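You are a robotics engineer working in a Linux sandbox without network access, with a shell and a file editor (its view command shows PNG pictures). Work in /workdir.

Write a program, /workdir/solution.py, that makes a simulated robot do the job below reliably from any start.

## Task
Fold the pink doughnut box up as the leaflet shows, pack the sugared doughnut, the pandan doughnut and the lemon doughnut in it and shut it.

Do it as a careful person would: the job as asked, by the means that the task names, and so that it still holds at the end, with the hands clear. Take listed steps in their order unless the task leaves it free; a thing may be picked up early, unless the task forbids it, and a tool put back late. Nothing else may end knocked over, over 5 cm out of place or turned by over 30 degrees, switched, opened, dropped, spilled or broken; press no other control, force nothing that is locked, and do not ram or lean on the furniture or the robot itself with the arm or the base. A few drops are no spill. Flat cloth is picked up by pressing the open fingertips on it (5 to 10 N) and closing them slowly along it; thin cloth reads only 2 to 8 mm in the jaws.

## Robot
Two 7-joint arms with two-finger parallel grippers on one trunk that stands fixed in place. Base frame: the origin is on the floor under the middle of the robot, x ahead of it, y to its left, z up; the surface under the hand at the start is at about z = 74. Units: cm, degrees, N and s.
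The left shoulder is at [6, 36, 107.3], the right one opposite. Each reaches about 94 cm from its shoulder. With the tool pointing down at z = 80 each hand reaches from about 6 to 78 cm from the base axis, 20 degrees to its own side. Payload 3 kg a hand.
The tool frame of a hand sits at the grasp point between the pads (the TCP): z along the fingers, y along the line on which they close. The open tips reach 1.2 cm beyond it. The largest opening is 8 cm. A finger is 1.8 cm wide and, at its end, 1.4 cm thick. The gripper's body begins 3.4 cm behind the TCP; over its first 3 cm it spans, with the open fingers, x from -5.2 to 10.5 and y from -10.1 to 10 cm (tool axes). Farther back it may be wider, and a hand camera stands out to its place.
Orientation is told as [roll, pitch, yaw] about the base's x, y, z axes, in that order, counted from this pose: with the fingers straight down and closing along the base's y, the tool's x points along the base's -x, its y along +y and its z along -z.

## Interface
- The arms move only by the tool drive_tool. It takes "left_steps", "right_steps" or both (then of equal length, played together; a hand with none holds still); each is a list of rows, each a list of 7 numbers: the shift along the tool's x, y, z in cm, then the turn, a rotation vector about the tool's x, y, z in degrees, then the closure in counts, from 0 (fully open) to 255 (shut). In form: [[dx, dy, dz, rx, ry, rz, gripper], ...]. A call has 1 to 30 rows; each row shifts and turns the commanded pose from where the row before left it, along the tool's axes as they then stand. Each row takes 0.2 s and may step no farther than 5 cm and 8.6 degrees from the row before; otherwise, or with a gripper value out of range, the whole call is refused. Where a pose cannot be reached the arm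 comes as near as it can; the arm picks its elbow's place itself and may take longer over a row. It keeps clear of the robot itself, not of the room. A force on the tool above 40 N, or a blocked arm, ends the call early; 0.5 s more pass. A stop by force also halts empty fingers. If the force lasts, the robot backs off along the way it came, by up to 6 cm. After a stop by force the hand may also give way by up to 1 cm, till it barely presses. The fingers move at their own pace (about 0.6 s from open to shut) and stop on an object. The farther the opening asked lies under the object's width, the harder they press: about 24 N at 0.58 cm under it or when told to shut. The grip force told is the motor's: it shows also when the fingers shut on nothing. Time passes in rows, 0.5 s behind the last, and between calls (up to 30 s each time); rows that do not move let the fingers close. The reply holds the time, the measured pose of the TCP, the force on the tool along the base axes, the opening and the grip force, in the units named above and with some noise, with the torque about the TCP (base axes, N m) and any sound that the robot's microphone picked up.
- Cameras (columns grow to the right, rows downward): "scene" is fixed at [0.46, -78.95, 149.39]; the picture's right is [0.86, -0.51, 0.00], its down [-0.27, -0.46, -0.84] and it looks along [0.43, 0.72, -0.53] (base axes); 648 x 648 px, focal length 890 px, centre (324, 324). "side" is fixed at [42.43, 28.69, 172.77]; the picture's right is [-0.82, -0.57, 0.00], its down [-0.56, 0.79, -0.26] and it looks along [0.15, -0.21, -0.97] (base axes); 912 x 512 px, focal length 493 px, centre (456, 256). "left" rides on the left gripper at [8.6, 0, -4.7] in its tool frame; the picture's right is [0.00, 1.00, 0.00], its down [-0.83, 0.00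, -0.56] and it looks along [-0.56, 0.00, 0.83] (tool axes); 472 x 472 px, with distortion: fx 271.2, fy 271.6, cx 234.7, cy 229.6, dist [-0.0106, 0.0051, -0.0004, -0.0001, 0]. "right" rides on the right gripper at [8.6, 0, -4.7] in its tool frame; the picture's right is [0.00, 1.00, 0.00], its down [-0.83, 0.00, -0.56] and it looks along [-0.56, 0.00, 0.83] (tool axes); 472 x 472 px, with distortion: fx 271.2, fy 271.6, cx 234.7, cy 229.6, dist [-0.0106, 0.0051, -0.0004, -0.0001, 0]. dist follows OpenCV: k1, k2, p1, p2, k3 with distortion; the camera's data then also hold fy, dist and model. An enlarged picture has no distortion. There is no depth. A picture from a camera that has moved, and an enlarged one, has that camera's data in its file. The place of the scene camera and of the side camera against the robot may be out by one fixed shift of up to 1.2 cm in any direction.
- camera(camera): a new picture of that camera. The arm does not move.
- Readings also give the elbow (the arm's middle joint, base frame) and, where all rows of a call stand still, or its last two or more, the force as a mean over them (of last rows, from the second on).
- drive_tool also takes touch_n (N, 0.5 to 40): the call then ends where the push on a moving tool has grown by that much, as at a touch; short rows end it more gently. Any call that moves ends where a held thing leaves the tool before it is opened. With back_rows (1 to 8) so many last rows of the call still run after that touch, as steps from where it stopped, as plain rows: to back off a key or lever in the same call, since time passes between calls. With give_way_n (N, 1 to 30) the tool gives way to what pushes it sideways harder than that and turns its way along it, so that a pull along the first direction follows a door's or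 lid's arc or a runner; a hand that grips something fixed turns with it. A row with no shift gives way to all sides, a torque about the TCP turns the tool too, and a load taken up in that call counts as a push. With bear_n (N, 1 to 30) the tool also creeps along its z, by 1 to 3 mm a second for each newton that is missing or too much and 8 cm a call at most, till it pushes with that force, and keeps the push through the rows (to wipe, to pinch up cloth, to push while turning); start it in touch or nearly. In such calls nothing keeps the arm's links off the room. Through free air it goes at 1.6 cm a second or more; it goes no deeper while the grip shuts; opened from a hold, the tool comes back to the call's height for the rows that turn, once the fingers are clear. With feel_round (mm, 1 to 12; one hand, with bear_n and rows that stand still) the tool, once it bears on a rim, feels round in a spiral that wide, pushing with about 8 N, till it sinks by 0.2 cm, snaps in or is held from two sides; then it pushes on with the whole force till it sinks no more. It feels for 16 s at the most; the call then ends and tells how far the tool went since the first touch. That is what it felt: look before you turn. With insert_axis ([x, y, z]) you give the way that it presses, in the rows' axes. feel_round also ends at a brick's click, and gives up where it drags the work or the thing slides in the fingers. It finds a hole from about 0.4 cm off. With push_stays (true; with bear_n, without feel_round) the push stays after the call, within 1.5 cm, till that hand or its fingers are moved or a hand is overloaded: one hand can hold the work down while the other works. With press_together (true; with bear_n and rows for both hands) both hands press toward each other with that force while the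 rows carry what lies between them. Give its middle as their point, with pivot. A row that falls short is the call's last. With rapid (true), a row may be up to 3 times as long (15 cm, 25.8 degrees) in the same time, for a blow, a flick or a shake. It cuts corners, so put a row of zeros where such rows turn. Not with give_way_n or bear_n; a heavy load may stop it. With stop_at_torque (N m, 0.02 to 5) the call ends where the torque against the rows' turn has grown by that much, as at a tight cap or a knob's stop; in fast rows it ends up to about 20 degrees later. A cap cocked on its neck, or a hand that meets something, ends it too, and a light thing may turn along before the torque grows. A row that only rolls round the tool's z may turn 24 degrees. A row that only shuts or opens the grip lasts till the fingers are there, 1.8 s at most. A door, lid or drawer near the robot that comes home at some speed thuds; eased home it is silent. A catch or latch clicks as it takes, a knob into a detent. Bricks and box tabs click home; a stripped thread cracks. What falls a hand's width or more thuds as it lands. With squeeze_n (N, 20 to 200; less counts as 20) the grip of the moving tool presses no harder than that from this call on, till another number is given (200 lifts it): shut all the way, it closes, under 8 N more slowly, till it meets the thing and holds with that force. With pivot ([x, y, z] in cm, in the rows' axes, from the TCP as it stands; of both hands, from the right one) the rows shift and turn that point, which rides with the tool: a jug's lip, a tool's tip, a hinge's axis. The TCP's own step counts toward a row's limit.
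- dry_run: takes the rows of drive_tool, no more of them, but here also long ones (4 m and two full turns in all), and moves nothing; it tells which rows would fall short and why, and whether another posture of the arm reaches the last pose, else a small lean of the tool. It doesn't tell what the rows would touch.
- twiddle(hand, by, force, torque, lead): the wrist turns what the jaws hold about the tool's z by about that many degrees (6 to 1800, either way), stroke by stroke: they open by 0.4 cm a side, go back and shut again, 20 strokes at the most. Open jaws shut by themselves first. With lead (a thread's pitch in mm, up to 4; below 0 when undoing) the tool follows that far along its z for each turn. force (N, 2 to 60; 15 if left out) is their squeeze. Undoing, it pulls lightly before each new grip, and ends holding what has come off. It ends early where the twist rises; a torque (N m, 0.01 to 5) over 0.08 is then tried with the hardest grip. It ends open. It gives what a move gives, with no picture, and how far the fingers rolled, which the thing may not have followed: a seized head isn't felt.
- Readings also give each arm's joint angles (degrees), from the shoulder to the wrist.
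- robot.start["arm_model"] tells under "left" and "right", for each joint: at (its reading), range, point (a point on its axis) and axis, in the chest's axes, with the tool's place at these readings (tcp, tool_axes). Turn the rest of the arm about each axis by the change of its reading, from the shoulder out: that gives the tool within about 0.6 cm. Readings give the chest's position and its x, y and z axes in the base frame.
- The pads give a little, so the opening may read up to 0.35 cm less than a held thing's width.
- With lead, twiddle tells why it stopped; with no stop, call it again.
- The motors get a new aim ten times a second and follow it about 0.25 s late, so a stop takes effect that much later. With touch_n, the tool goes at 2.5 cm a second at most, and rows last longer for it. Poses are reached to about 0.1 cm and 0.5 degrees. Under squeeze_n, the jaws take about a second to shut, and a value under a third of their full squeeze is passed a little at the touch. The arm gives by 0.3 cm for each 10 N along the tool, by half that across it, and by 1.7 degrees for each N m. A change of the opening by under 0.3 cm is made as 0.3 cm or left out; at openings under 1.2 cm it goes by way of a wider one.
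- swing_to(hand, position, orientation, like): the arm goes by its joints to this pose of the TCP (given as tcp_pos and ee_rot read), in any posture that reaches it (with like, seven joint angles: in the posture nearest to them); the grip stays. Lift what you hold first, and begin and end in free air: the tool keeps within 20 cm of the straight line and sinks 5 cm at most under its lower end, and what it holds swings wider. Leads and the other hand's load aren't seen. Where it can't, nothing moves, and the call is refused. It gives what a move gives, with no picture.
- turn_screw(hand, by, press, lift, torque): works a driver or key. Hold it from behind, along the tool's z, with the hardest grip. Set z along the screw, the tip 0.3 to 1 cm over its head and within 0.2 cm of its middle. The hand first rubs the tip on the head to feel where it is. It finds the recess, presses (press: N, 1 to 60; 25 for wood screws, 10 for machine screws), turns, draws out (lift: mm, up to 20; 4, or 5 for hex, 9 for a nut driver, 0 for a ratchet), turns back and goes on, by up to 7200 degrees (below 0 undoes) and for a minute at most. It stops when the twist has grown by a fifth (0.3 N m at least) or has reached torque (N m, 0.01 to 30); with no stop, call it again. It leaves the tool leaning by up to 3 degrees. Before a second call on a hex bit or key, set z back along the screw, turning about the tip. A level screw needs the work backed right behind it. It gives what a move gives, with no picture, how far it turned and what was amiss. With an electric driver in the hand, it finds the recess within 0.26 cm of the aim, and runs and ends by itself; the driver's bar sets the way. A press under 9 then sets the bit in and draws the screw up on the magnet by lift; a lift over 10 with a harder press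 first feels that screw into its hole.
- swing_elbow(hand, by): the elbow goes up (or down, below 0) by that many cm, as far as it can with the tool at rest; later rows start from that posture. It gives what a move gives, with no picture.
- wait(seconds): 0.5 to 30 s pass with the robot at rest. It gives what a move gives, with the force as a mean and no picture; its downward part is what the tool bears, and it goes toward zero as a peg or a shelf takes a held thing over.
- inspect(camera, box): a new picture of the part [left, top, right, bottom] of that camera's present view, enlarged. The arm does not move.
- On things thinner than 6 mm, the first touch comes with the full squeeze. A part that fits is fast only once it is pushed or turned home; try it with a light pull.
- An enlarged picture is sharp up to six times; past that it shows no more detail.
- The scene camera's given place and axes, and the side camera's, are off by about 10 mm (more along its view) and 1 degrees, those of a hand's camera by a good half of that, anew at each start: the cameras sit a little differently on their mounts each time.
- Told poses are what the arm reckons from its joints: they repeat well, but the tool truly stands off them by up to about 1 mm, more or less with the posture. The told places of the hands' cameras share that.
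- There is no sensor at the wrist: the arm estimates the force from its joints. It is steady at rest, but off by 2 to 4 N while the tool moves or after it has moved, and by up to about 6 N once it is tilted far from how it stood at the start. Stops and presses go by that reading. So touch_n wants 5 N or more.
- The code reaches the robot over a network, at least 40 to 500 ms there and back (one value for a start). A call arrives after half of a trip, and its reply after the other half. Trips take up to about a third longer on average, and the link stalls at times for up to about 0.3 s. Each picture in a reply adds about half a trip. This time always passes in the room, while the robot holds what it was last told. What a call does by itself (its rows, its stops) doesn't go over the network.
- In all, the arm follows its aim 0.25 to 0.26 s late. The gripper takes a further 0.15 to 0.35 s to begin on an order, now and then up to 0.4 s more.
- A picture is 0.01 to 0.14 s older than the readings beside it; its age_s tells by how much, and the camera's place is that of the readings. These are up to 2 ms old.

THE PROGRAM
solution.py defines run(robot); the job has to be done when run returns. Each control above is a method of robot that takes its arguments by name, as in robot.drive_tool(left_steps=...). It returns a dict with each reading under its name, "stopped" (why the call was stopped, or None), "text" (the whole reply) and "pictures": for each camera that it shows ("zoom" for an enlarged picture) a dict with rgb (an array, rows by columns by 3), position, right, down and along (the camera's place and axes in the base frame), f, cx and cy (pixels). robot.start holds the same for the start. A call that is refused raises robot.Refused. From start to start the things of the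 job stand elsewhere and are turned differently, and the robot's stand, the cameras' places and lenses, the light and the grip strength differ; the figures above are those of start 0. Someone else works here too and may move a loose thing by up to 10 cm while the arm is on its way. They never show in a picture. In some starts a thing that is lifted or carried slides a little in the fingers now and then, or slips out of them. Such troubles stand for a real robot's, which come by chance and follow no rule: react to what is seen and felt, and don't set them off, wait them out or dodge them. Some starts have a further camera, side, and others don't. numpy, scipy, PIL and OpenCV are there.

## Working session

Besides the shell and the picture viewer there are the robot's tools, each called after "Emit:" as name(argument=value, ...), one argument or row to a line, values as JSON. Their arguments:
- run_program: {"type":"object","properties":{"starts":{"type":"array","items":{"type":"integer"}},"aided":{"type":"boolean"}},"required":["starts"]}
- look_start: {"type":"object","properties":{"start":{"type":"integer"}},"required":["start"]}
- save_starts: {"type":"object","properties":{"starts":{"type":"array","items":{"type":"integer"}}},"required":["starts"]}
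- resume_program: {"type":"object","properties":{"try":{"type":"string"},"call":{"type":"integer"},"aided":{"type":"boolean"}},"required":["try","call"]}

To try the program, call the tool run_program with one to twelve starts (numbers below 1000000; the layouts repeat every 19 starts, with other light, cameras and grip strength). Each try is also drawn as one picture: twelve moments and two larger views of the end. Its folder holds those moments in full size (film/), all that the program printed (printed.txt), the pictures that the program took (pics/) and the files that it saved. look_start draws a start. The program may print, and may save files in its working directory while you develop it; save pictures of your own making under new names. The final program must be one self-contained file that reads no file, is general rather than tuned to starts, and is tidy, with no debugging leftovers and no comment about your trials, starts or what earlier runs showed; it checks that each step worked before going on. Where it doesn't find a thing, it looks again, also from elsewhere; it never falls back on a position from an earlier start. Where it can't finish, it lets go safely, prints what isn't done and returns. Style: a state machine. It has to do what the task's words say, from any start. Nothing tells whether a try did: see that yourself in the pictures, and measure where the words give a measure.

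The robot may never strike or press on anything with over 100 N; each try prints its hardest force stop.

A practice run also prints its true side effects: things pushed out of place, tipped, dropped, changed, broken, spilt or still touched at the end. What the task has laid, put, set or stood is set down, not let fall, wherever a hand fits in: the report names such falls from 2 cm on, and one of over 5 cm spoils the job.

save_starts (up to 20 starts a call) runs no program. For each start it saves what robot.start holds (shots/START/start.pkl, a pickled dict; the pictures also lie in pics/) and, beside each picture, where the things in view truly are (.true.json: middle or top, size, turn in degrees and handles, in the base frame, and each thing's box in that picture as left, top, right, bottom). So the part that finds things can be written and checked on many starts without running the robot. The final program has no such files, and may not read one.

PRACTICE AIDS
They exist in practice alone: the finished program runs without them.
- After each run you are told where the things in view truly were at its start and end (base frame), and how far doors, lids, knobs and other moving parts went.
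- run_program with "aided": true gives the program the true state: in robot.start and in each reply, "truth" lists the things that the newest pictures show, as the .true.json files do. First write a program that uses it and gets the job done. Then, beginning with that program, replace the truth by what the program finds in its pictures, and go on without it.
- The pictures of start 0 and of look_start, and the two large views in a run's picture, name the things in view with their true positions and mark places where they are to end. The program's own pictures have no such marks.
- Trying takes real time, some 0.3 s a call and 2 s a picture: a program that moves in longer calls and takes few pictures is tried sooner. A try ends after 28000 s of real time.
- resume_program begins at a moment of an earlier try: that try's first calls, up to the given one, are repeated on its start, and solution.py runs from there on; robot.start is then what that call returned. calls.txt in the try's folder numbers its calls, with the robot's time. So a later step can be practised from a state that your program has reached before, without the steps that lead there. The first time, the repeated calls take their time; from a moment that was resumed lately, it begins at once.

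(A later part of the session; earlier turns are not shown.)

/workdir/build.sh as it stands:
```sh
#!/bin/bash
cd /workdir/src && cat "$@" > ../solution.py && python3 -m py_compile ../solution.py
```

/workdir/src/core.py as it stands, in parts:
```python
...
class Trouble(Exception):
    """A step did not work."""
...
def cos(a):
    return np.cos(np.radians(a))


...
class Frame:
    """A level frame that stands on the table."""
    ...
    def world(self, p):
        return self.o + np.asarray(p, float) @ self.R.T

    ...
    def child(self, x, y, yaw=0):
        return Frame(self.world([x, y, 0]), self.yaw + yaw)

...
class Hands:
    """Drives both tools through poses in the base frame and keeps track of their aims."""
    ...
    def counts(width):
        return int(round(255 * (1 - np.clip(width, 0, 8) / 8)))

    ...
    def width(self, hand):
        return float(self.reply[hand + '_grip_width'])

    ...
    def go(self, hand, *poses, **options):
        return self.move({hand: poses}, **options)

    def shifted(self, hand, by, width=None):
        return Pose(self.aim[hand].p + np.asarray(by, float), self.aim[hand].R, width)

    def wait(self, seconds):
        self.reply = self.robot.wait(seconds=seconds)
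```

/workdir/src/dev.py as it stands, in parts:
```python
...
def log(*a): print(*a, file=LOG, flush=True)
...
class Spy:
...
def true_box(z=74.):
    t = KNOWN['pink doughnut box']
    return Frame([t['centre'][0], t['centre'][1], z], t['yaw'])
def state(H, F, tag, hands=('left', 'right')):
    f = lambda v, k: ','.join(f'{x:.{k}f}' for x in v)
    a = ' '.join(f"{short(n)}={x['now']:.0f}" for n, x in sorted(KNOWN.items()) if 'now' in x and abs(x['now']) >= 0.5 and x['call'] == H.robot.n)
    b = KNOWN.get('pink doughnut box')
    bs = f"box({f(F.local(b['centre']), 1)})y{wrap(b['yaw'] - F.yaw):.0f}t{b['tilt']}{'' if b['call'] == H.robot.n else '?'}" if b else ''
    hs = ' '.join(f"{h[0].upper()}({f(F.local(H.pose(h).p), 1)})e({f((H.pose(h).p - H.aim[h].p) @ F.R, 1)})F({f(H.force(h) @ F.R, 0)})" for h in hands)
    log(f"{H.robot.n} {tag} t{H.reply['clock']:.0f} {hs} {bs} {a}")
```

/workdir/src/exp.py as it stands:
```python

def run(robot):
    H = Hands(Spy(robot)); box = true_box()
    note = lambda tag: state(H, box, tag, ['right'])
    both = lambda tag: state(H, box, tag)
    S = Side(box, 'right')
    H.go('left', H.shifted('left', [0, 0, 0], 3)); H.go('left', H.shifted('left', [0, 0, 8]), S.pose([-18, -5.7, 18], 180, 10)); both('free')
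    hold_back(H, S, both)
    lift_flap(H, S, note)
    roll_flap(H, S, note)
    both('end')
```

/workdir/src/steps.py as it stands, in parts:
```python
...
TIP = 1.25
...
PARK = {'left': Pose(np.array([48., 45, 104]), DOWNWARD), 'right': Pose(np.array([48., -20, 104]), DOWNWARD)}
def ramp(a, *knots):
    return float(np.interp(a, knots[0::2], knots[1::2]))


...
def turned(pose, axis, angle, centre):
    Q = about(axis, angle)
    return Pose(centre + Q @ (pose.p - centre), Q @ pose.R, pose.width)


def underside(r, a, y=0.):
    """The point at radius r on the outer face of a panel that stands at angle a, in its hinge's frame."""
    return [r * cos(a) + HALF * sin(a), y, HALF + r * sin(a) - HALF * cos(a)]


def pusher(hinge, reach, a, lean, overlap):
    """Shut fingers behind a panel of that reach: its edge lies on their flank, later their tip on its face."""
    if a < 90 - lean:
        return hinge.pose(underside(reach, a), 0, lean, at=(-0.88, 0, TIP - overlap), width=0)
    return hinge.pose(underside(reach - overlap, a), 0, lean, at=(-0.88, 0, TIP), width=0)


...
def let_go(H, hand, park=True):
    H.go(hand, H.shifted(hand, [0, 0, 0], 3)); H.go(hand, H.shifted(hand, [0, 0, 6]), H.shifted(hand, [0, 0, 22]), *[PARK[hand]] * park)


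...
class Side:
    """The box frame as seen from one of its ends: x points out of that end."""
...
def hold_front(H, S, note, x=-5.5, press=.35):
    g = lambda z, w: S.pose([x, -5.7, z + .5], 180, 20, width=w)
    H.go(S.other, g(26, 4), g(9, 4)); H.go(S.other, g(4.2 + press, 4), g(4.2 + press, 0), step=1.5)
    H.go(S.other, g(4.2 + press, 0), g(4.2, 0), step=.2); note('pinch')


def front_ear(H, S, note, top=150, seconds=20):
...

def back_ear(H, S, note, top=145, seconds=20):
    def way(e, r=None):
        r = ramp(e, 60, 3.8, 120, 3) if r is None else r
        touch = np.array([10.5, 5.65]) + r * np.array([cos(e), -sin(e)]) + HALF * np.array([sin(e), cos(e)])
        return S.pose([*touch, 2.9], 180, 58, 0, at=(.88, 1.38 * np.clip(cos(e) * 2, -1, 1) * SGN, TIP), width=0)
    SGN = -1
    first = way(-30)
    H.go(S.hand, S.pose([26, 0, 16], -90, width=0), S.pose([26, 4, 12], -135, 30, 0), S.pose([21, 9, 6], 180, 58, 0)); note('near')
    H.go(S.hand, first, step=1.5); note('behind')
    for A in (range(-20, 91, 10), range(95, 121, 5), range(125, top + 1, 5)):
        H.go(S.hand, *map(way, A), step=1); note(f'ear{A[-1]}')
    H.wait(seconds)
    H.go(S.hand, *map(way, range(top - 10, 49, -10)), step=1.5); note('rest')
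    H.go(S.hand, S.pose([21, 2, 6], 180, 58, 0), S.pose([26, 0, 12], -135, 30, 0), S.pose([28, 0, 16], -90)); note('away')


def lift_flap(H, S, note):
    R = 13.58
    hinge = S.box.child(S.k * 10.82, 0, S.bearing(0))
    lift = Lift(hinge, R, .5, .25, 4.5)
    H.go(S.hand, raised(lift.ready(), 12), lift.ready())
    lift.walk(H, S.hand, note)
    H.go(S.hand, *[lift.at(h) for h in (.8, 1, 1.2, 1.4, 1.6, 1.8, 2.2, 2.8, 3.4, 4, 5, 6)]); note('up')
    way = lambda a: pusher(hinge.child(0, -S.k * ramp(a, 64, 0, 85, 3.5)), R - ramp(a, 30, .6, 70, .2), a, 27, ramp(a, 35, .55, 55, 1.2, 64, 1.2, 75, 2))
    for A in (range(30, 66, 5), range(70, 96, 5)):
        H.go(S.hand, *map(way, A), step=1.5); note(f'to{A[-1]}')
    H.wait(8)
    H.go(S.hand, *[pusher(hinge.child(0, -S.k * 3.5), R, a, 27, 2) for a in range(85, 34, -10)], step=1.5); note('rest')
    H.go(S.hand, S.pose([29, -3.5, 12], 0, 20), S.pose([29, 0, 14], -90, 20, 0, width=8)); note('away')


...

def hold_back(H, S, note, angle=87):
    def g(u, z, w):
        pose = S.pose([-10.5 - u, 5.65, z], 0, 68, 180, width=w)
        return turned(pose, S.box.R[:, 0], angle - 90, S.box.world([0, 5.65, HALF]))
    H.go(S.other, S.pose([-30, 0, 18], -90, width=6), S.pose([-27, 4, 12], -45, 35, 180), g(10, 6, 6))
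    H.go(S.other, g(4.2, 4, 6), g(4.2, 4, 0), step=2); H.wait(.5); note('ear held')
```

```bash
cd /workdir; python3 - <<'E'
s=open('src/steps.py').read()
a=s.index("    way = lambda a: pusher(hinge.child(0, -S.k"); b=s.index("def hold_back")
s=s[:a]+'''    H.go(S.hand, *[pusher(hinge, R - ramp(a, 30, .6, 70, .2), a, 27, ramp(a, 35, .55, 55, 1.2)) for a in range(30, 71, 5)], step=1.5); note('to70')
    H.wait(15)
    H.go(S.hand, *[pusher(hinge, R, a, 27, 1.5) for a in range(60, 29, -10)], step=1.5); note('rest')
    H.go(S.hand, S.pose([27, 0, 8], 0, 20), S.pose([30, 0, 12], -90, width=8)); note('away')


def roll_flap(H, S, note):
    def pose(x, z, lean, at, width):
        upright = S.pose([x, -.8, z], -90, lean, 0, at, width)
        return turned(upright, S.box.R[:, 0], 8, S.box.world([0, -.8, z]))

    def rising(a):
        x, _, z = underside(13.4, a)
        return pose(10.82 + x, z, ramp(a, 30, 8, 60, 20), (0, 5.38, TIP - 1.6), 8)

    def rolling(a, width=8):
        x, _, z = underside(ramp(a, 110, 4.6, 180, 4, 210, 3.4), a)
        return pose(10.35 + x, ramp(a, 180, 7, 230, 6.55) + z, ramp(a, 130, 20, 200, 0), (0, width / 2 + ramp(a, 150, 1.38, 190, 0), TIP), width)
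    H.go(S.hand, pose(26, 6, 8, (0, 5.38, TIP - 1.6), 8), rising(28), step=2)
    for name, A in (('to85', map(rising, range(35, 86, 5))), ('to140', map(rolling, range(110, 141, 10))), ('to180', map(rolling, range(150, 181, 10))), ('to200', map(rolling, (190, 200)))):
        H.go(S.hand, *A, step=1); note(name)
    H.go(S.hand, *[rolling(200, w) for w in (7.5, 7, 6.5, 6, 5.5, 5, 4.5, 4.1)], step=1); note('backed')
    for x, z, w in ((9.0, 5.2, 3.8), (9.05, 4.1, 3.8), (9.6, 4, 2.6), (10.2, 3.9, 1.5), (10.5, 3.9, 0)):
        for _ in range(3):
            if H.go(S.hand, pose(x, z, 0, (0, 0, 0), w), step=.4, may_stop=True): break
            if 'force' in H.reply['stopped']: raise Trouble('force')
        note(f'clamp{w} {H.width(S.hand)}')
    H.wait(1); note(f'shut {H.width(S.hand)}')
    H.go(S.hand, pose(10.5, 3.9, 0, (0, 0, 0), 3)); note('open')
    H.go(S.hand, pose(10.5, 9, 0, (0, 0, 0), 3), S.pose([24, -3, 14], -90)); note('away')


'''+s[b:]
s=s.replace("def hold_back(H, S, note, angle=87)","def hold_back(H, S, note, angle=86)")
open('src/steps.py','w').write(s)
open('src/exp.py','w').write('''
def run(robot):
    H = Hands(Spy(robot)); box = true_box()
    note = lambda tag: state(H, box, tag, ['right'])
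    both = lambda tag: state(H, box, tag)
    S = Side(box, 'right'); H.closure['left'] = 255
    lift_flap(H, S, note)
    roll_flap(H, S, note)
    both('end')
''')
E
./build.sh core.py dev.py steps.py exp.py
```

```text
(no output)
```

Emit:
resume_program(
  try="runs/040_start5",
  call=61,
  aided=true,
)

```text
start 5: the program ran to its end; ended at 412 s after 23 calls; force stops 0; side effects: donut box left back ear is still touched; picture: runs/041_start5/film.png
truly, at the start (base frame, cm): pink doughnut box middle [43.1, 25.9, 74.1], turned -90.0 degrees; sugared doughnut middle [41.5, -21.7, 76.3], turned -46.0 degrees; pink doughnut box inside top [43.5, 25.9, 74.3], turned -90.0 degrees; pandan doughnut middle [47.8, -15.5, 76.3], turned -46.0 degrees; lemon doughnut middle [54.1, -9.4, 76.3], turned -46.0 degrees; pink doughnut box front wall middle [34.2, 25.8, 74.1], turned to 0.0 degrees (shut 90.0, open 0.0); pink doughnut box back wall middle [52.0, 25.9, 74.1], turned to -0.0 degrees (shut 90.0, open 0.0); pink doughnut box left outer wall middle [43.0, 40.0, 74.1], turned to -0.0 degrees (shut 90.0, open 0.0); serving board middle [47.8, -15.5, 74.6], turned -46.0 degrees; pink doughnut box left front ear middle [34.3, 38.8, 74.1], turned to -0.0 degrees (shut 90.0, open 0.0); pink doughnut box left back ear middle [51.8, 38.9, 74.1], turned to 0.0 degrees (shut 90.0, open 0.0); pink doughnut box left wall top middle [43.0, 43.5, 74.1], turned to 0.0 degrees (shut 90.0, open 0.0); pink doughnut box right outer wall middle [43.2, 11.8, 74.1], turned to -0.0 degrees (shut 90.0, open 0.0); pink doughnut box left inner wall middle [43.0, 47.1, 74.1], turned to 0.0 degrees (shut 90.0, open 0.0); pink doughnut box right front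 ear middle [34.4, 12.8, 74.1], turned to -0.0 degrees (shut 90.0, open 0.0); pink doughnut box lid middle [60.7, 25.9, 74.1], turned to -0.0 degrees (shut 90.0, open 0.0)
truly, at the end (base frame, cm): pink doughnut box middle [51.2, 24.8, 74.2], turned -89.0 degrees; sugared doughnut middle [41.6, -21.5, 76.3], turned -46.0 degrees; pink doughnut box inside top [51.6, 24.8, 74.4], turned -89.0 degrees; pandan doughnut middle [47.9, -15.3, 76.3], turned -46.0 degrees; lemon doughnut middle [54.3, -8.3, 76.3], turned -47.0 degrees; pink doughnut box left back ear middle [56.9, 37.9, 77.2], turned to -0.7 degrees (shut 90.0, open 0.0); pink doughnut box left outer wall middle [51.0, 38.9, 74.2], turned to 0.7 degrees (shut 90.0, open 0.0); pink doughnut box left wall top middle [51.0, 42.5, 74.2], turned to -0.0 degrees (shut 90.0, open 0.0); pink doughnut box left lid wing middle [57.3, 37.1, 86.1], turned to 0.1 degrees (shut 90.0, open 0.0); pink doughnut box left inner wall middle [50.9, 46.0, 74.2], turned to -0.1 degrees (shut 90.0, open 0.0); pink doughnut box left front ear middle [45.1, 37.8, 77.2], turned to -0.6 degrees (shut 90.0, open 0.0); pink doughnut box right wall top middle [51.3, 9.9, 79.7], turned to 54.8 degrees (shut 90.0, open 0.0); pink doughnut box right inner wall middle [51.3, 13.1, 80.8], turned to 59.9 degrees (shut 90.0, open 0.0); pink doughnut box back wall middle [57.0, 24.9, 77.5], turned to 86.5 degrees (shut 90.0, open 0.0); pink doughnut box right lid wing middle [57.5, 12.9, 86.3], turned to 0.2 degrees (shut 90.0, open 0.0); pink doughnut box right outer wall middle [51.3, 11.9, 76.8], turned to 49.7 degrees (shut 90.0, open 0.0)
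truly, parts that move: pink doughnut box front wall turns from 90 (shut) to 0 (open) degrees: 0 at the start, 0 to 89.9 on the way, 84.5 at the end; pink doughnut box back wall turns from 90 (shut) to 0 (open) degrees: -0 at the start, -0 to 86.8 on the way, 86.5 at the end; pink doughnut box left outer wall turns from 90 (shut) to 0 (open) degrees: -0 at the start, -0 to 0.7 on the way, 0.7 at the end; pink doughnut box left front ear turns from 90 (shut) to 0 (open) degrees: -0 at the start, -0.7 to -0 on the way, -0.6 at the end; pink doughnut box left back ear turns from 90 (shut) to 0 (open) degrees: 0 at the start, -1.7 to 2.5 on the way, -0.7 at the end; pink doughnut box left wall top turns from 90 (shut) to 0 (open) degrees: 0 at the start, -0.1 to 0 on the way, -0 at the end; pink doughnut box right outer wall turns from 90 (shut) to 0 (open) degrees: -0 at the start, -0 to 90.4 on the way, 49.7 at the end; pink doughnut box left inner wall turns from 90 (shut) to 0 (open) degrees: 0 at the start, -0.1 to 0 on the way, -0.1 at the end
```

```bash
cd /workdir; ./lg 210
```

```text
3 push t352 R(25.2,0.2,1.3)e(0.2,0.0,0.1)F(9,-1,5) box(-0.2,0.0,0.2)y-1t0 back=87 LbackE=-2 LfrontE=-1 RbackE=78 RfrontE=93
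4 walk t355 R(24.9,-0.4,1.5)e(0.1,-0.0,-0.1)F(6,-1,1) box(-0.4,0.0,0.2)y-1t0 back=87 LbackE=-1 LfrontE=-1 RbackE=78 RfrontE=93 Rinner=1 Router=1 Rtop=1
5 up t358 R(23.4,-0.0,6.3)e(-0.0,-0.0,-0.1)F(3,-0,0) box(-0.2,0.0,0.2)y-1t0 LbackE=-1 LfrontE=-1 RbackE=78 RfrontE=93 Rinner=14 Router=14 Rtop=14
6 to70 t361 R(16.3,-0.1,12.1)e(-0.1,-0.1,-0.1)F(2,2,1) box(-0.1,-0.2,0.2)y-2t0 LbackE=-1 LfrontE=-1 RbackE=86 RfrontE=93 Rinner=8 Router=63 Rtop=8
8 rest t379 R(23.2,0.0,6.1)e(-0.1,0.0,-0.1)F(-2,1,2) box(-0.1,-0.1,0.2)y-1t0 LbackE=-1 LfrontE=-1 RbackE=80 RfrontE=93 Rinner=1 Router=34 Rtop=1
9 away t382 R(29.9,-0.0,11.9)e(-0.1,-0.0,-0.1)F(1,-1,-1) box(-0.1,-0.1,0.2)y-1t0 back=86 LbackE=-1 LfrontE=-1 lid=1 Rinner=1 Rtop=1
11 to85 t390 R(17.0,-0.5,11.2)e(-0.1,-0.0,-0.1)F(2,-0,2) box(-0.2,-0.4,0.2)y-3t0 LfrontE=-1 RbackE=88 RfrontE=93 Rinner=4 Router=82 Rtop=5
12 to140 t392 R(12.5,-0.8,9.7)e(-0.2,-0.0,0.0)F(-0,-1,2) box(-0.4,-0.6,0.1)y-4t0 LbackE=2 LfrontE=-1 RbackE=90 RfrontE=93 Rinner=14 Router=90 Rtop=36
13 to180 t394 R(10.7,-0.9,8.0)e(-0.1,-0.0,-0.1)F(2,1,0) box(-0.5,-0.7,0.1)y-5t0 LbackE=2 LfrontE=-1 RbackE=90 RfrontE=93 Rinner=11 Router=90 Rtop=78
14 to200 t395 R(10.7,-1.0,7.1)e(-0.2,0.0,0.0)F(-0,-0,4) box(-0.4,-0.7,0.1)y-5t0 LbackE=2 LfrontE=-1 RbackE=90 RfrontE=93 Rinner=16 Router=90 Rtop=92
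15 backed t398 R(8.8,-1.0,7.0)e(-0.2,-0.0,-0.1)F(2,0,0) box(-0.4,-0.7,0.1)y-4t0 back=86 LbackE=2 RbackE=89 RfrontE=90 Rinner=14 Router=88 Rtop=98
16 clamp3.8 3.84 t399 R(8.9,-0.8,5.0)e(-0.1,-0.0,-0.2)F(1,0,1) box(-0.4,-0.7,0.1)y-4t0 back=86 LbackE=2 RbackE=89 RfrontE=90 Rinner=42 Router=89 Rtop=98
17 clamp3.8 3.84 t401 R(8.9,-0.8,4.0)e(-0.1,0.0,-0.1)F(0,-2,1) box(-0.4,-0.6,0.1)y-4t0 back=86 LbackE=2 RbackE=89 RfrontE=89 Rinner=50 Router=89 Rtop=98
18 clamp2.6 2.48 t403 R(9.5,-0.8,3.9)e(-0.1,-0.0,-0.1)F(-2,-1,-1) box(-0.3,-0.6,0.2)y-4t0 back=86 LbackE=1 RbackE=90 RfrontE=90 Rinner=63 Router=90 Rtop=98
19 clamp1.5 1.98 t404 R(9.9,-0.7,4.0)e(-0.3,0.1,0.1)F(-5,1,1) box(-0.1,-0.6,0.1)y-3t0 back=86 RbackE=89 RfrontE=89 Rinner=81 Router=89 Rtop=86
20 clamp0 0.93 t405 R(10.3,-0.7,4.1)e(-0.2,0.1,0.2)F(-4,3,4) box(-0.1,-0.5,0.1)y-3t0 back=86 RbackE=90 RfrontE=90 Rinner=109 Router=90 Rtop=71
21 shut 0.93 t407 R(10.3,-0.7,4.1)e(-0.2,0.1,0.2)F(-1,-0,5) box(-0.1,-0.5,0.1)y-3t0 back=86 RbackE=90 RfrontE=90 Rinner=108 Router=90 Rtop=72
22 open t409 R(10.3,-0.6,4.1)e(-0.2,0.2,0.2)F(-1,-1,-2) box(-0.2,-0.4,0.2)y-3t0 LfrontE=-1 RbackE=89 RfrontE=89 Rinner=94 Router=89 Rtop=71
23 away t411 R(23.9,-3.0,13.8)e(-0.1,-0.0,-0.2)F(-0,1,-1) box(-0.1,-0.1,0.2)y-1t1 back=86 LbackE=-1 LfrontE=-1 Louter=1 lid=1 Rinner=60 Router=50 Rtop=55
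23 end t411 L(-14.5,6.2,3.7)e(-0.0,0.0,-0.0)F(-3,-3,-2) R(23.9,-3.0,13.8)e(-0.1,-0.0,-0.2)F(-0,1,-1) box(-0.1,-0.1,0.2)y-1t1 back=86 LbackE=-1 LfrontE=-1 Louter=1 lid=1 Rinner=60 Router=50 Rtop=55
```

```bash
cd /workdir; cat > src/exp.py <<'E'

def run(robot):
    H = Hands(Spy(robot)); box = Frame([51.1, 24.8, 74], -90)
    note = lambda tag: state(H, box, tag, ['right'])
    S = Side(box, 'right')
    H.closure['left'] = 255; H.closure['right'] = H.counts(2.6)
    def pose(x, z, w):
        return turned(S.pose([x, -.8, z], -90, width=w), S.box.R[:, 0], 8, S.box.world([0, -.8, z]))
    for x, z, w in ((9.6, 3.4, 2.6), (10.1, 3.4, 1.5), (10.4, 3.4, 0), (10.4, 3.1, 0)):
        for _ in range(3):
            if H.go(S.hand, pose(x, z, w), step=.3, may_stop=True): break
        H.wait(.5)
        note(f'clamp{w} {H.width(S.hand)}')
    H.go(S.hand, pose(10.4, 3.4, 3)); note('open')
    H.go(S.hand, pose(10.4, 9, 3), S.pose([24, -3, 14], -90)); note('away')
    H.wait(5); note('later')
    log(H.reply['text'])
E
./build.sh core.py dev.py steps.py exp.py
```

```text
(no output)
```

Emit:
resume_program(
  try="runs/041_start5",
  call=79,
  aided=true,
)

```text
start 5: the program ran to its end; ended at 424 s after 11 calls; force stops 0; side effects: donut box left back ear is still touched; picture: runs/042_start5/film.png
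truly, at the start (base frame, cm): pink doughnut box middle [43.1, 25.9, 74.1], turned -90.0 degrees; sugared doughnut middle [41.5, -21.7, 76.3], turned -46.0 degrees; pink doughnut box inside top [43.5, 25.9, 74.3], turned -90.0 degrees; pandan doughnut middle [47.8, -15.5, 76.3], turned -46.0 degrees; lemon doughnut middle [54.1, -9.4, 76.3], turned -46.0 degrees; pink doughnut box front wall middle [34.2, 25.8, 74.1], turned to 0.0 degrees (shut 90.0, open 0.0); pink doughnut box back wall middle [52.0, 25.9, 74.1], turned to -0.0 degrees (shut 90.0, open 0.0); pink doughnut box left outer wall middle [43.0, 40.0, 74.1], turned to -0.0 degrees (shut 90.0, open 0.0); serving board middle [47.8, -15.5, 74.6], turned -46.0 degrees; pink doughnut box left front ear middle [34.3, 38.8, 74.1], turned to -0.0 degrees (shut 90.0, open 0.0); pink doughnut box left back ear middle [51.8, 38.9, 74.1], turned to 0.0 degrees (shut 90.0, open 0.0); pink doughnut box left wall top middle [43.0, 43.5, 74.1], turned to 0.0 degrees (shut 90.0, open 0.0); pink doughnut box right outer wall middle [43.2, 11.8, 74.1], turned to -0.0 degrees (shut 90.0, open 0.0); pink doughnut box left inner wall middle [43.0, 47.1, 74.1], turned to 0.0 degrees (shut 90.0, open 0.0); pink doughnut box right front ear middle [34.4, 12.8, 74.1], turned to -0.0 degrees (shut 90.0, open 0.0); pink doughnut box lid middle [60.7, 25.9, 74.1], turned to -0.0 degrees (shut 90.0, open 0.0)
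truly, at the end (base frame, cm): pink doughnut box middle [50.9, 25.0, 74.2], turned -91.0 degrees; sugared doughnut middle [41.6, -21.5, 76.3], turned -46.0 degrees; pink doughnut box inside top [51.3, 25.0, 74.3], turned -91.0 degrees; pandan doughnut middle [47.9, -15.3, 76.3], turned -46.0 degrees; lemon doughnut middle [54.3, -8.3, 76.3], turned -47.0 degrees; pink doughnut box left back ear middle [56.9, 37.9, 77.3], turned to 0.7 degrees (shut 90.0, open 0.0); pink doughnut box left outer wall middle [51.1, 39.1, 74.2], turned to 0.2 degrees (shut 90.0, open 0.0); pink doughnut box left wall top middle [51.2, 42.6, 74.2], turned to -0.1 degrees (shut 90.0, open 0.0); pink doughnut box left lid wing middle [57.3, 37.0, 86.1], turned to 0.1 degrees (shut 90.0, open 0.0); pink doughnut box left inner wall middle [51.2, 46.2, 74.2], turned to -0.1 degrees (shut 90.0, open 0.0); pink doughnut box left front ear middle [45.3, 38.0, 77.3], turned to -0.6 degrees (shut 90.0, open 0.0); pink doughnut box back wall middle [56.7, 24.9, 77.4], turned to 86.9 degrees (shut 90.0, open 0.0); pink doughnut box right lid wing middle [56.9, 12.8, 86.1], turned to 0.2 degrees (shut 90.0, open 0.0); pink doughnut box right wall top middle [50.8, 14.4, 80.7], turned to 83.7 degrees (shut 90.0, open 0.0); pink doughnut box lid middle [57.1, 24.9, 86.1], turned to 1.2 degrees (shut 90.0, open 0.0); pink doughnut box right outer wall middle [50.7, 14.1, 77.4], turned to 89.6 degrees (shut 90.0, open 0.0)
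truly, parts that move: pink doughnut box front wall turns from 90 (shut) to 0 (open) degrees: 0 at the start, 0 to 0 on the way, 0 at the end; pink doughnut box back wall turns from 90 (shut) to 0 (open) degrees: -0 at the start, -0 to 86.9 on the way, 86.9 at the end; pink doughnut box left outer wall turns from 90 (shut) to 0 (open) degrees: -0 at the start, -0 to 0.3 on the way, 0.2 at the end; pink doughnut box left front ear turns from 90 (shut) to 0 (open) degrees: -0 at the start, -0.7 to -0 on the way, -0.6 at the end; pink doughnut box left back ear turns from 90 (shut) to 0 (open) degrees: 0 at the start, -1.7 to 2.5 on the way, 0.7 at the end; pink doughnut box left wall top turns from 90 (shut) to 0 (open) degrees: 0 at the start, -0.1 to 0 on the way, -0.1 at the end; pink doughnut box right outer wall turns from 90 (shut) to 0 (open) degrees: -0 at the start, -0 to 90.4 on the way, 89.6 at the end; pink doughnut box left inner wall turns from 90 (shut) to 0 (open) degrees: 0 at the start, -0.1 to 0 on the way, -0.1 at the end
```

```bash
cd /workdir; ./lg 210
```

```text
2 clamp2.6 2.48 t406 R(9.6,-0.6,3.7)e(-0.0,0.2,0.3)F(-1,2,4) box(-0.3,-0.5,0.1)y-2t0 LbackE=2 RbackE=89 RfrontE=89 Rinner=63 Router=89 Rtop=98
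4 clamp1.5 1.77 t408 R(9.9,-0.7,3.8)e(-0.2,0.1,0.4)F(-2,2,8) box(-0.2,-0.5,0.1)y-2t0 LbackE=2 RbackE=89 RfrontE=89 Rinner=90 Router=89 Rtop=79
6 clamp0 0.93 t411 R(10.3,-0.6,3.8)e(-0.1,0.2,0.4)F(-1,2,10) box(-0.2,-0.5,0.1)y-2t0 LbackE=1 RbackE=90 RfrontE=90 Rinner=107 Router=90 Rtop=73
8 clamp0 0.93 t414 R(10.3,-0.6,3.8)e(-0.1,0.2,0.7)F(1,0,15) box(-0.2,-0.5,0.1)y-2t0 LbackE=1 RbackE=90 RfrontE=90 Rinner=107 Router=90 Rtop=73
   ! 9 heard: click, click
9 open t415 R(10.3,-0.7,3.7)e(-0.1,0.1,0.3)F(-2,0,7) box(-0.2,-0.5,0.1)y-2t0 LbackE=1 RbackE=90 RfrontE=90 Rinner=96 Router=90 Rtop=84
10 away t418 R(24.0,-3.0,14.1)e(-0.0,0.0,0.1)F(-2,-1,-0) box(-0.2,-0.2,0.2)y-1t0 back=87 LbackE=1 LfrontE=-1 lid=1 Router=90 Rtop=84
11 later t424 R(24.0,-3.0,14.0)e(-0.0,0.0,0.0)F(-2,-1,-1) box(-0.2,-0.2,0.2)y-1t0 back=87 LbackE=1 LfrontE=-1 lid=1 Router=90 Rtop=84
clock: 423.6
left_tcp_pos: [56.92, 39.37, 77.78]
left_ee_rot: [8.2, 68.0, 97.2]
left_wrist_force: [-2.9, 2.6, -0.2]
left_mean force: [-2.92, 2.57, -0.05]
left_torque: [-0.51, 0.02, 0.31]
left_grip_width: 0.28
left_grip_force: 28.9
left_joint angles: [-21.0, 44.2, -1.4, 110.5, 60.3, 80.6, 26.3]
left_elbow: [32.01, 46.19, 124.21]
right_tcp_pos: [48.14, 0.83, 88.05]
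right_ee_rot: [-0.2, 0.0, -0.1]
right_wrist_force: [-1.3, 2.3, -0.6]
right_mean force: [-1.39, 2.3, -0.66]
right_torque: [-0.23, -0.34, -0.01]
right_grip_width: 3.01
right_grip_force: 0.0
right_joint angles: [51.8, 18.6, -10.5, 125.2, 5.4, 36.8, 37.6]
right_elbow: [18.2, -23.0, 134.7]
chest position: [0.02, -0.01, 107.29]
chest axes: [[1.0, 0.0, 0.0], [0.0, 1.0, 0.0], [0.0, 0.0, 1.0]]
```

```bash
cd /workdir; python3 - <<'E'
s=open('src/steps.py').read()
a=s.index("    for x, z, w in ((9.0, 5.2, 3.8)"); b=s.index("def hold_back")
s=s[:a]+'''    for x, z, w in ((9.05, 4.1, 3.8), (9.6, 3.5, 2.6), (10.1, 3.3, 1.5), (10.4, 3.2, 0), (10.4, 3.1, 2.2)):
        for _ in range(3):
            if H.go(S.hand, pose(x, z, 0, (0, 0, 0), w), step=.4, may_stop=True): break
            if 'force' in H.reply['stopped']: raise Trouble('force')
        H.wait(.5); note(f'clamp{w} {H.width(S.hand)}')
    H.go(S.hand, pose(10.4, 9, 0, (0, 0, 0), 3), S.pose([24, -3, 14], -90)); note('away')


'''+s[b:]
s=s.replace("ramp(a, 30, 8, 60, 20)","ramp(a, 30, 0, 60, 20)").replace("pose(26, 6, 8, (0, 5.38, TIP - 1.6), 8), rising(28)","pose(25.5, 6.6, 0, (0, 5.38, TIP - 1.6), 8), rising(29)")
s=s.replace("r = ramp(e, 60, 3.8, 120, 3) if r is None else r","r = 4.6 / cos(e) if e < 10 else ramp(e, 10, 4.6, 60, 3.8, 120, 2.8)")
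s=s.replace("return S.pose([*touch, 2.9], 180, 58, 0, at","return S.pose([*touch, 3.1], 180, 60, 0, at").replace("S.pose([21, 9, 6], 180, 58, 0)","S.pose([21, 9, 6], 180, 60, 0)").replace("S.pose([21, 2, 6], 180, 58, 0)","S.pose([21, 2, 6], 180, 60, 0)")
s=s.replace("def back_ear(H, S, note, top=145","def back_ear(H, S, note, top=155")
open('src/steps.py','w').write(s)
open('src/exp.py','w').write('''
def run(robot):
    H = Hands(Spy(robot)); box = true_box()
    note = lambda tag: state(H, box, tag, ['left'])
    S = Side(box, 'right'); H.closure['left'] = 255
    H.go('left', H.shifted('left', [0, 0, 0], 5)); H.go('left', S.pose([-22, 6, 7], 0, 68, 180), S.pose([-27, 4, 12], -45, 35, 180), S.pose([-30, 0, 18], -90))
    box = true_box(); S = Side(box, 'left')
    hold_front(H, S, note)
    front_ear(H, S, note)
    back_ear(H, S, note)
    lift_flap(H, S, note)
    roll_flap(H, S, note)
    let_go(H, 'right'); H.go('left', PARK['left']); note('end')
    robot.camera(camera='scene')
''')
E
./build.sh core.py dev.py steps.py exp.py
```

```text
(no output)
```

Emit:
resume_program(
  try="runs/042_start5",
  call=90,
  aided=true,
)

```text
start 5: the program ran to its end; ended at 595 s after 50 calls; force stops 0; side effects: none; picture: runs/043_start5/film.png
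truly, at the start (base frame, cm): pink doughnut box middle [43.1, 25.9, 74.1], turned -90.0 degrees; sugared doughnut middle [41.5, -21.7, 76.3], turned -46.0 degrees; pink doughnut box inside top [43.5, 25.9, 74.3], turned -90.0 degrees; pandan doughnut middle [47.8, -15.5, 76.3], turned -46.0 degrees; lemon doughnut middle [54.1, -9.4, 76.3], turned -46.0 degrees; pink doughnut box front wall middle [34.2, 25.8, 74.1], turned to 0.0 degrees (shut 90.0, open 0.0); pink doughnut box back wall middle [52.0, 25.9, 74.1], turned to -0.0 degrees (shut 90.0, open 0.0); pink doughnut box left outer wall middle [43.0, 40.0, 74.1], turned to -0.0 degrees (shut 90.0, open 0.0); serving board middle [47.8, -15.5, 74.6], turned -46.0 degrees; pink doughnut box left front ear middle [34.3, 38.8, 74.1], turned to -0.0 degrees (shut 90.0, open 0.0); pink doughnut box left back ear middle [51.8, 38.9, 74.1], turned to 0.0 degrees (shut 90.0, open 0.0); pink doughnut box left wall top middle [43.0, 43.5, 74.1], turned to 0.0 degrees (shut 90.0, open 0.0); pink doughnut box right outer wall middle [43.2, 11.8, 74.1], turned to -0.0 degrees (shut 90.0, open 0.0); pink doughnut box left inner wall middle [43.0, 47.1, 74.1], turned to 0.0 degrees (shut 90.0, open 0.0); pink doughnut box right front ear middle [34.4, 12.8, 74.1], turned to -0.0 degrees (shut 90.0, open 0.0); pink doughnut box lid middle [60.7, 25.9, 74.1], turned to -0.0 degrees (shut 90.0, open 0.0)
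truly, at the end (base frame, cm): pink doughnut box middle [50.7, 24.9, 74.1], turned -91.0 degrees; sugared doughnut middle [41.6, -21.5, 76.3], turned -46.0 degrees; pink doughnut box inside top [51.1, 24.9, 74.3], turned -91.0 degrees; pandan doughnut middle [47.9, -15.3, 76.3], turned -46.0 degrees; lemon doughnut middle [54.3, -8.3, 76.3], turned -47.0 degrees; pink doughnut box left lid wing middle [54.7, 34.8, 86.3], turned to 85.9 degrees (shut 90.0, open 0.0); pink doughnut box tuck flap middle [57.4, 24.8, 94.5], turned to 0.7 degrees (shut 90.0, open 0.0); pink doughnut box left wall top middle [50.9, 38.7, 80.1], turned to 63.7 degrees (shut 90.0, open 0.0); pink doughnut box left inner wall middle [50.9, 35.3, 80.8], turned to 47.1 degrees (shut 90.0, open 0.0); pink doughnut box left outer wall middle [50.9, 37.3, 77.0], turned to 61.4 degrees (shut 90.0, open 0.0); pink doughnut box left front ear middle [47.7, 35.5, 77.3], turned to 88.6 degrees (shut 90.0, open 0.0); pink doughnut box lid middle [56.9, 24.8, 86.1], turned to -1.1 degrees (shut 90.0, open 0.0); pink doughnut box left back ear middle [54.1, 35.5, 77.4], turned to 86.3 degrees (shut 90.0, open 0.0); serving board middle [47.9, -15.3, 74.6], turned -46.0 degrees; pink doughnut box front wall middle [45.0, 25.0, 77.4], turned to 89.8 degrees (shut 90.0, open 0.0); pink doughnut box back wall middle [56.5, 24.9, 77.4], turned to 87.7 degrees (shut 90.0, open 0.0)
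truly, parts that move: pink doughnut box front wall turns from 90 (shut) to 0 (open) degrees: 0 at the start, 0 to 90.1 on the way, 89.8 at the end; pink doughnut box back wall turns from 90 (shut) to 0 (open) degrees: -0 at the start, -0 to 88.1 on the way, 87.7 at the end; pink doughnut box left outer wall turns from 90 (shut) to 0 (open) degrees: -0 at the start, -0 to 90.3 on the way, 61.4 at the end; pink doughnut box left front ear turns from 90 (shut) to 0 (open) degrees: -0 at the start, -0.6 to 151 on the way, 88.6 at the end; pink doughnut box left back ear turns from 90 (shut) to 0 (open) degrees: 0 at the start, 0 to 129.1 on the way, 86.3 at the end; pink doughnut box left wall top turns from 90 (shut) to 0 (open) degrees: 0 at the start, -0.1 to 99.2 on the way, 63.7 at the end; pink doughnut box right outer wall turns from 90 (shut) to 0 (open) degrees: -0 at the start, -0 to 90 on the way, 89.6 at the end; pink doughnut box left inner wall turns from 90 (shut) to 0 (open) degrees: 0 at the start, -0.1 to 80 on the way, 47.1 at the end
```

```bash
cd /workdir; ./lg 170
```

```text
5 pinch t437 L(-29.9,-0.0,18.0)e(0.1,-0.0,0.0)F(-2,-2,-0) box(0.0,-0.2,0.1)y0t0 back=88 front=90 LfrontE=-1 lid=1 RbackE=90 RfrontE=90 Rinner=96 Router=90 Rtop=84
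8 ear90 t444 L(-16.9,-2.3,3.6)e(-0.1,-0.1,-0.1)F(-3,-3,1) box(0.1,0.1,0.2)y-1t0 front=90 LbackE=1 LfrontE=90 RbackE=90 RfrontE=90 Rinner=96 Router=90 Rtop=84
9 ear150 t447 L(-13.9,-2.9,3.7)e(-0.0,0.0,0.0)F(-2,-0,-1) box(0.1,-0.1,0.2)y0t0 front=90 LbackE=1 LfrontE=151 RbackE=90 RfrontE=90 Rinner=96 Router=90 Rtop=84
11 rest t470 L(-19.0,-4.1,3.7)e(-0.0,-0.1,0.0)F(-0,-2,0) box(0.0,-0.2,0.1)y0t0 front=90 LbackE=1 LfrontE=89 RbackE=90 RfrontE=90 Rinner=96 Router=90 Rtop=84
13 near t476 L(-21.0,8.9,6.0)e(-0.0,-0.1,0.0)F(-2,-3,-2) box(0.0,-0.2,0.2)y0t0 back=88 front=90 LbackE=1 RbackE=90 RfrontE=90 Rinner=96 Router=90 Rtop=84
14 behind t478 L(-16.7,9.7,2.9)e(-0.1,-0.1,-0.1)F(-2,-2,-2) box(0.0,-0.2,0.1)y0t0 front=90 LbackE=1 RbackE=90 RfrontE=90 Rinner=96 Router=90 Rtop=84
15 ear90 t481 L(-12.3,2.2,3.0)e(-0.2,-0.1,0.0)F(-6,-2,-0) box(0.6,0.4,0.1)y-4t0 front=90 LbackE=79 LfrontE=89 Lwing=58 RfrontE=90 Rinner=96 Router=90 Rtop=84
16 ear120 t483 L(-10.9,1.7,2.9)e(-0.2,-0.1,-0.0)F(-6,-3,-1) box(0.6,0.4,0.2)y-3t0 front=90 LbackE=96 LfrontE=96 Lwing=76 RfrontE=90 Rinner=96 Router=90 Rtop=84
17 ear155 t485 L(-9.7,2.9,2.9)e(-0.1,-0.1,-0.0)F(-5,-4,-3) box(0.6,0.4,0.2)y-4t0 front=89 LbackE=120 LfrontE=89 Lwing=90 RbackE=90 RfrontE=90 Rinner=96 Router=90 Rtop=84
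19 rest t509 L(-14.5,3.9,2.9)e(-0.1,-0.1,-0.0)F(-2,-1,-2) box(0.1,0.0,0.1)y0t0 front=90 LbackE=76 LfrontE=89 Lwing=54 RfrontE=90 Rinner=96 Router=90 Rtop=84
20 away t513 L(-28.0,-0.1,16.0)e(-0.0,-0.1,0.0)F(-1,-2,0) box(0.0,-0.1,0.1)y0t0 back=88 front=90 LfrontE=89 lid=-1 RbackE=90 RfrontE=90 Rinner=96 Router=90 Rtop=84
23 push t522 L(-25.1,-0.2,1.3)e(-0.2,-0.0,0.1)F(-5,-1,0) box(0.1,-0.1,0.1)y0t0 back=88 front=90 LbackE=76 RbackE=90 RfrontE=90 Rinner=96 Router=90 Rtop=84
24 walk t525 L(-24.9,0.4,1.8)e(-0.2,-0.0,0.1)F(-7,-1,1) box(0.2,-0.1,0.1)y0t0 back=88 front=90 LbackE=76 Linner=2 Louter=2 Ltop=2 RbackE=90 RfrontE=90 Rinner=96 Router=90
25 up t528 L(-23.4,-0.1,6.5)e(-0.1,-0.1,0.0)F(-5,-0,0) box(0.2,-0.1,0.2)y0t0 back=88 front=90 LbackE=76 Linner=12 Louter=16 Ltop=13 RbackE=90 RfrontE=90 Rinner=96 Router=
26 to70 t531 L(-16.5,-0.0,12.3)e(-0.0,-0.0,0.0)F(-3,-1,-1) box(0.1,-0.1,0.2)y0t0 front=90 LbackE=86 Linner=8 Lwing=53 Louter=60 Ltop=13 RbackE=90 RfrontE=90 Rinner=96 Rou
28 rest t550 L(-23.3,-0.1,6.2)e(0.1,-0.1,-0.0)F(-2,-1,-2) box(0.1,-0.1,0.1)y0t0 back=88 front=90 LbackE=81 Linner=1 Louter=33 Ltop=6 RbackE=90 RfrontE=90 Rinner=96 Router
29 away t553 L(-30.0,-0.0,12.1)e(0.0,-0.0,0.1)F(-2,-1,1) box(0.0,-0.2,0.1)y0t0 back=88 front=90 Linner=1 Ltop=6 lid=-1 RbackE=90 RfrontE=90 Rinner=96 Router=90 Rtop=84
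31 to85 t560 L(-17.0,-0.5,11.3)e(0.0,-0.0,0.0)F(-3,-1,0) box(0.1,-0.1,0.2)y0t0 front=90 LfrontE=89 Linner=4 Lwing=75 Louter=80 Ltop=10 RbackE=90 RfrontE=90 Rinner=96 Rout
32 to140 t562 L(-12.6,-0.8,9.8)e(0.0,-0.0,0.2)F(-3,0,4) box(0.2,-0.1,0.2)y0t0 front=90 LbackE=90 LfrontE=90 Linner=14 Lwing=162 Louter=90 Ltop=34 RfrontE=90 Rinner=96 Rou
33 to180 t564 L(-10.7,-1.0,8.1)e(0.1,-0.1,0.0)F(-2,-1,1) box(0.1,-0.1,0.1)y0t0 front=90 LbackE=90 LfrontE=90 Linner=11 Lwing=90 Louter=90 Ltop=76 RfrontE=90 Rinner=96 Rou
34 to200 t565 L(-10.8,-1.0,7.1)e(0.1,-0.0,0.0)F(-2,-1,2) box(0.1,-0.1,0.1)y0t0 front=90 LbackE=89 LfrontE=90 Linner=11 Lwing=97 Louter=89 Ltop=97 RfrontE=90 Rinner=96 Rou
35 backed t568 L(-9.0,-1.0,7.1)e(-0.0,-0.0,-0.0)F(-3,-2,3) box(0.1,-0.1,0.1)y0t0 front=90 LbackE=89 LfrontE=89 Linner=11 Lwing=132 Louter=88 Ltop=98 RfrontE=90 Rinner=96 
37 clamp3.8 3.78 t572 L(-9.0,-0.8,4.2)e(0.0,0.0,0.1)F(-0,-4,1) box(0.1,-0.1,0.1)y0t0 front=90 LbackE=89 LfrontE=89 Linner=47 Lwing=134 Louter=89 Ltop=98 RfrontE=90 Rinner
39 clamp2.6 2.48 t574 L(-9.5,-0.8,3.8)e(0.1,0.0,0.3)F(3,-3,6) box(0.1,-0.1,0.1)y0t0 front=90 LbackE=90 LfrontE=90 Linner=60 Lwing=127 Louter=90 Ltop=99 RfrontE=90 Rinner=
41 clamp1.5 2.01 t578 L(-9.9,-0.7,3.8)e(0.2,0.1,0.5)F(4,-4,11) box(0.0,-0.1,0.1)y0t0 front=90 LbackE=89 LfrontE=90 Linner=76 Lwing=121 Louter=89 Ltop=89 RfrontE=90 Rinner
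43 clamp0 1.95 t580 L(-10.0,-0.7,3.8)e(0.4,0.1,0.6)F(10,-4,12) box(-0.1,-0.1,0.1)y0t0 front=90 LbackE=89 LfrontE=89 Linner=80 Lwing=120 Louter=89 Ltop=86 RfrontE=90 Rinne
45 clamp2.2 2.45 t583 L(-10.0,-0.7,3.6)e(0.4,0.1,0.5)F(8,-4,14) box(-0.1,-0.1,0.1)y0t0 front=90 LbackE=89 LfrontE=89 Linner=76 Lwing=120 Louter=89 Ltop=89 RfrontE=90 Rinn
46 away t586 L(-23.9,-2.9,14.1)e(0.1,0.1,0.1)F(-2,-1,1) box(0.0,-0.2,0.2)y0t0 back=88 front=90 Linner=47 Ltop=64 lid=-1 RbackE=90 RfrontE=90 Rinner=96 Router=90 Rtop=84
49 end t594 L(-19.7,-3.3,30.0)e(0.2,-0.0,-0.0)F(-0,-2,1) box(0.1,-0.2,0.1)y0t0 back=88 front=90 LbackE=86 LfrontE=89 Linner=47 Lwing=86 Louter=61 Ltop=64 lid=-1 tuck=1
```

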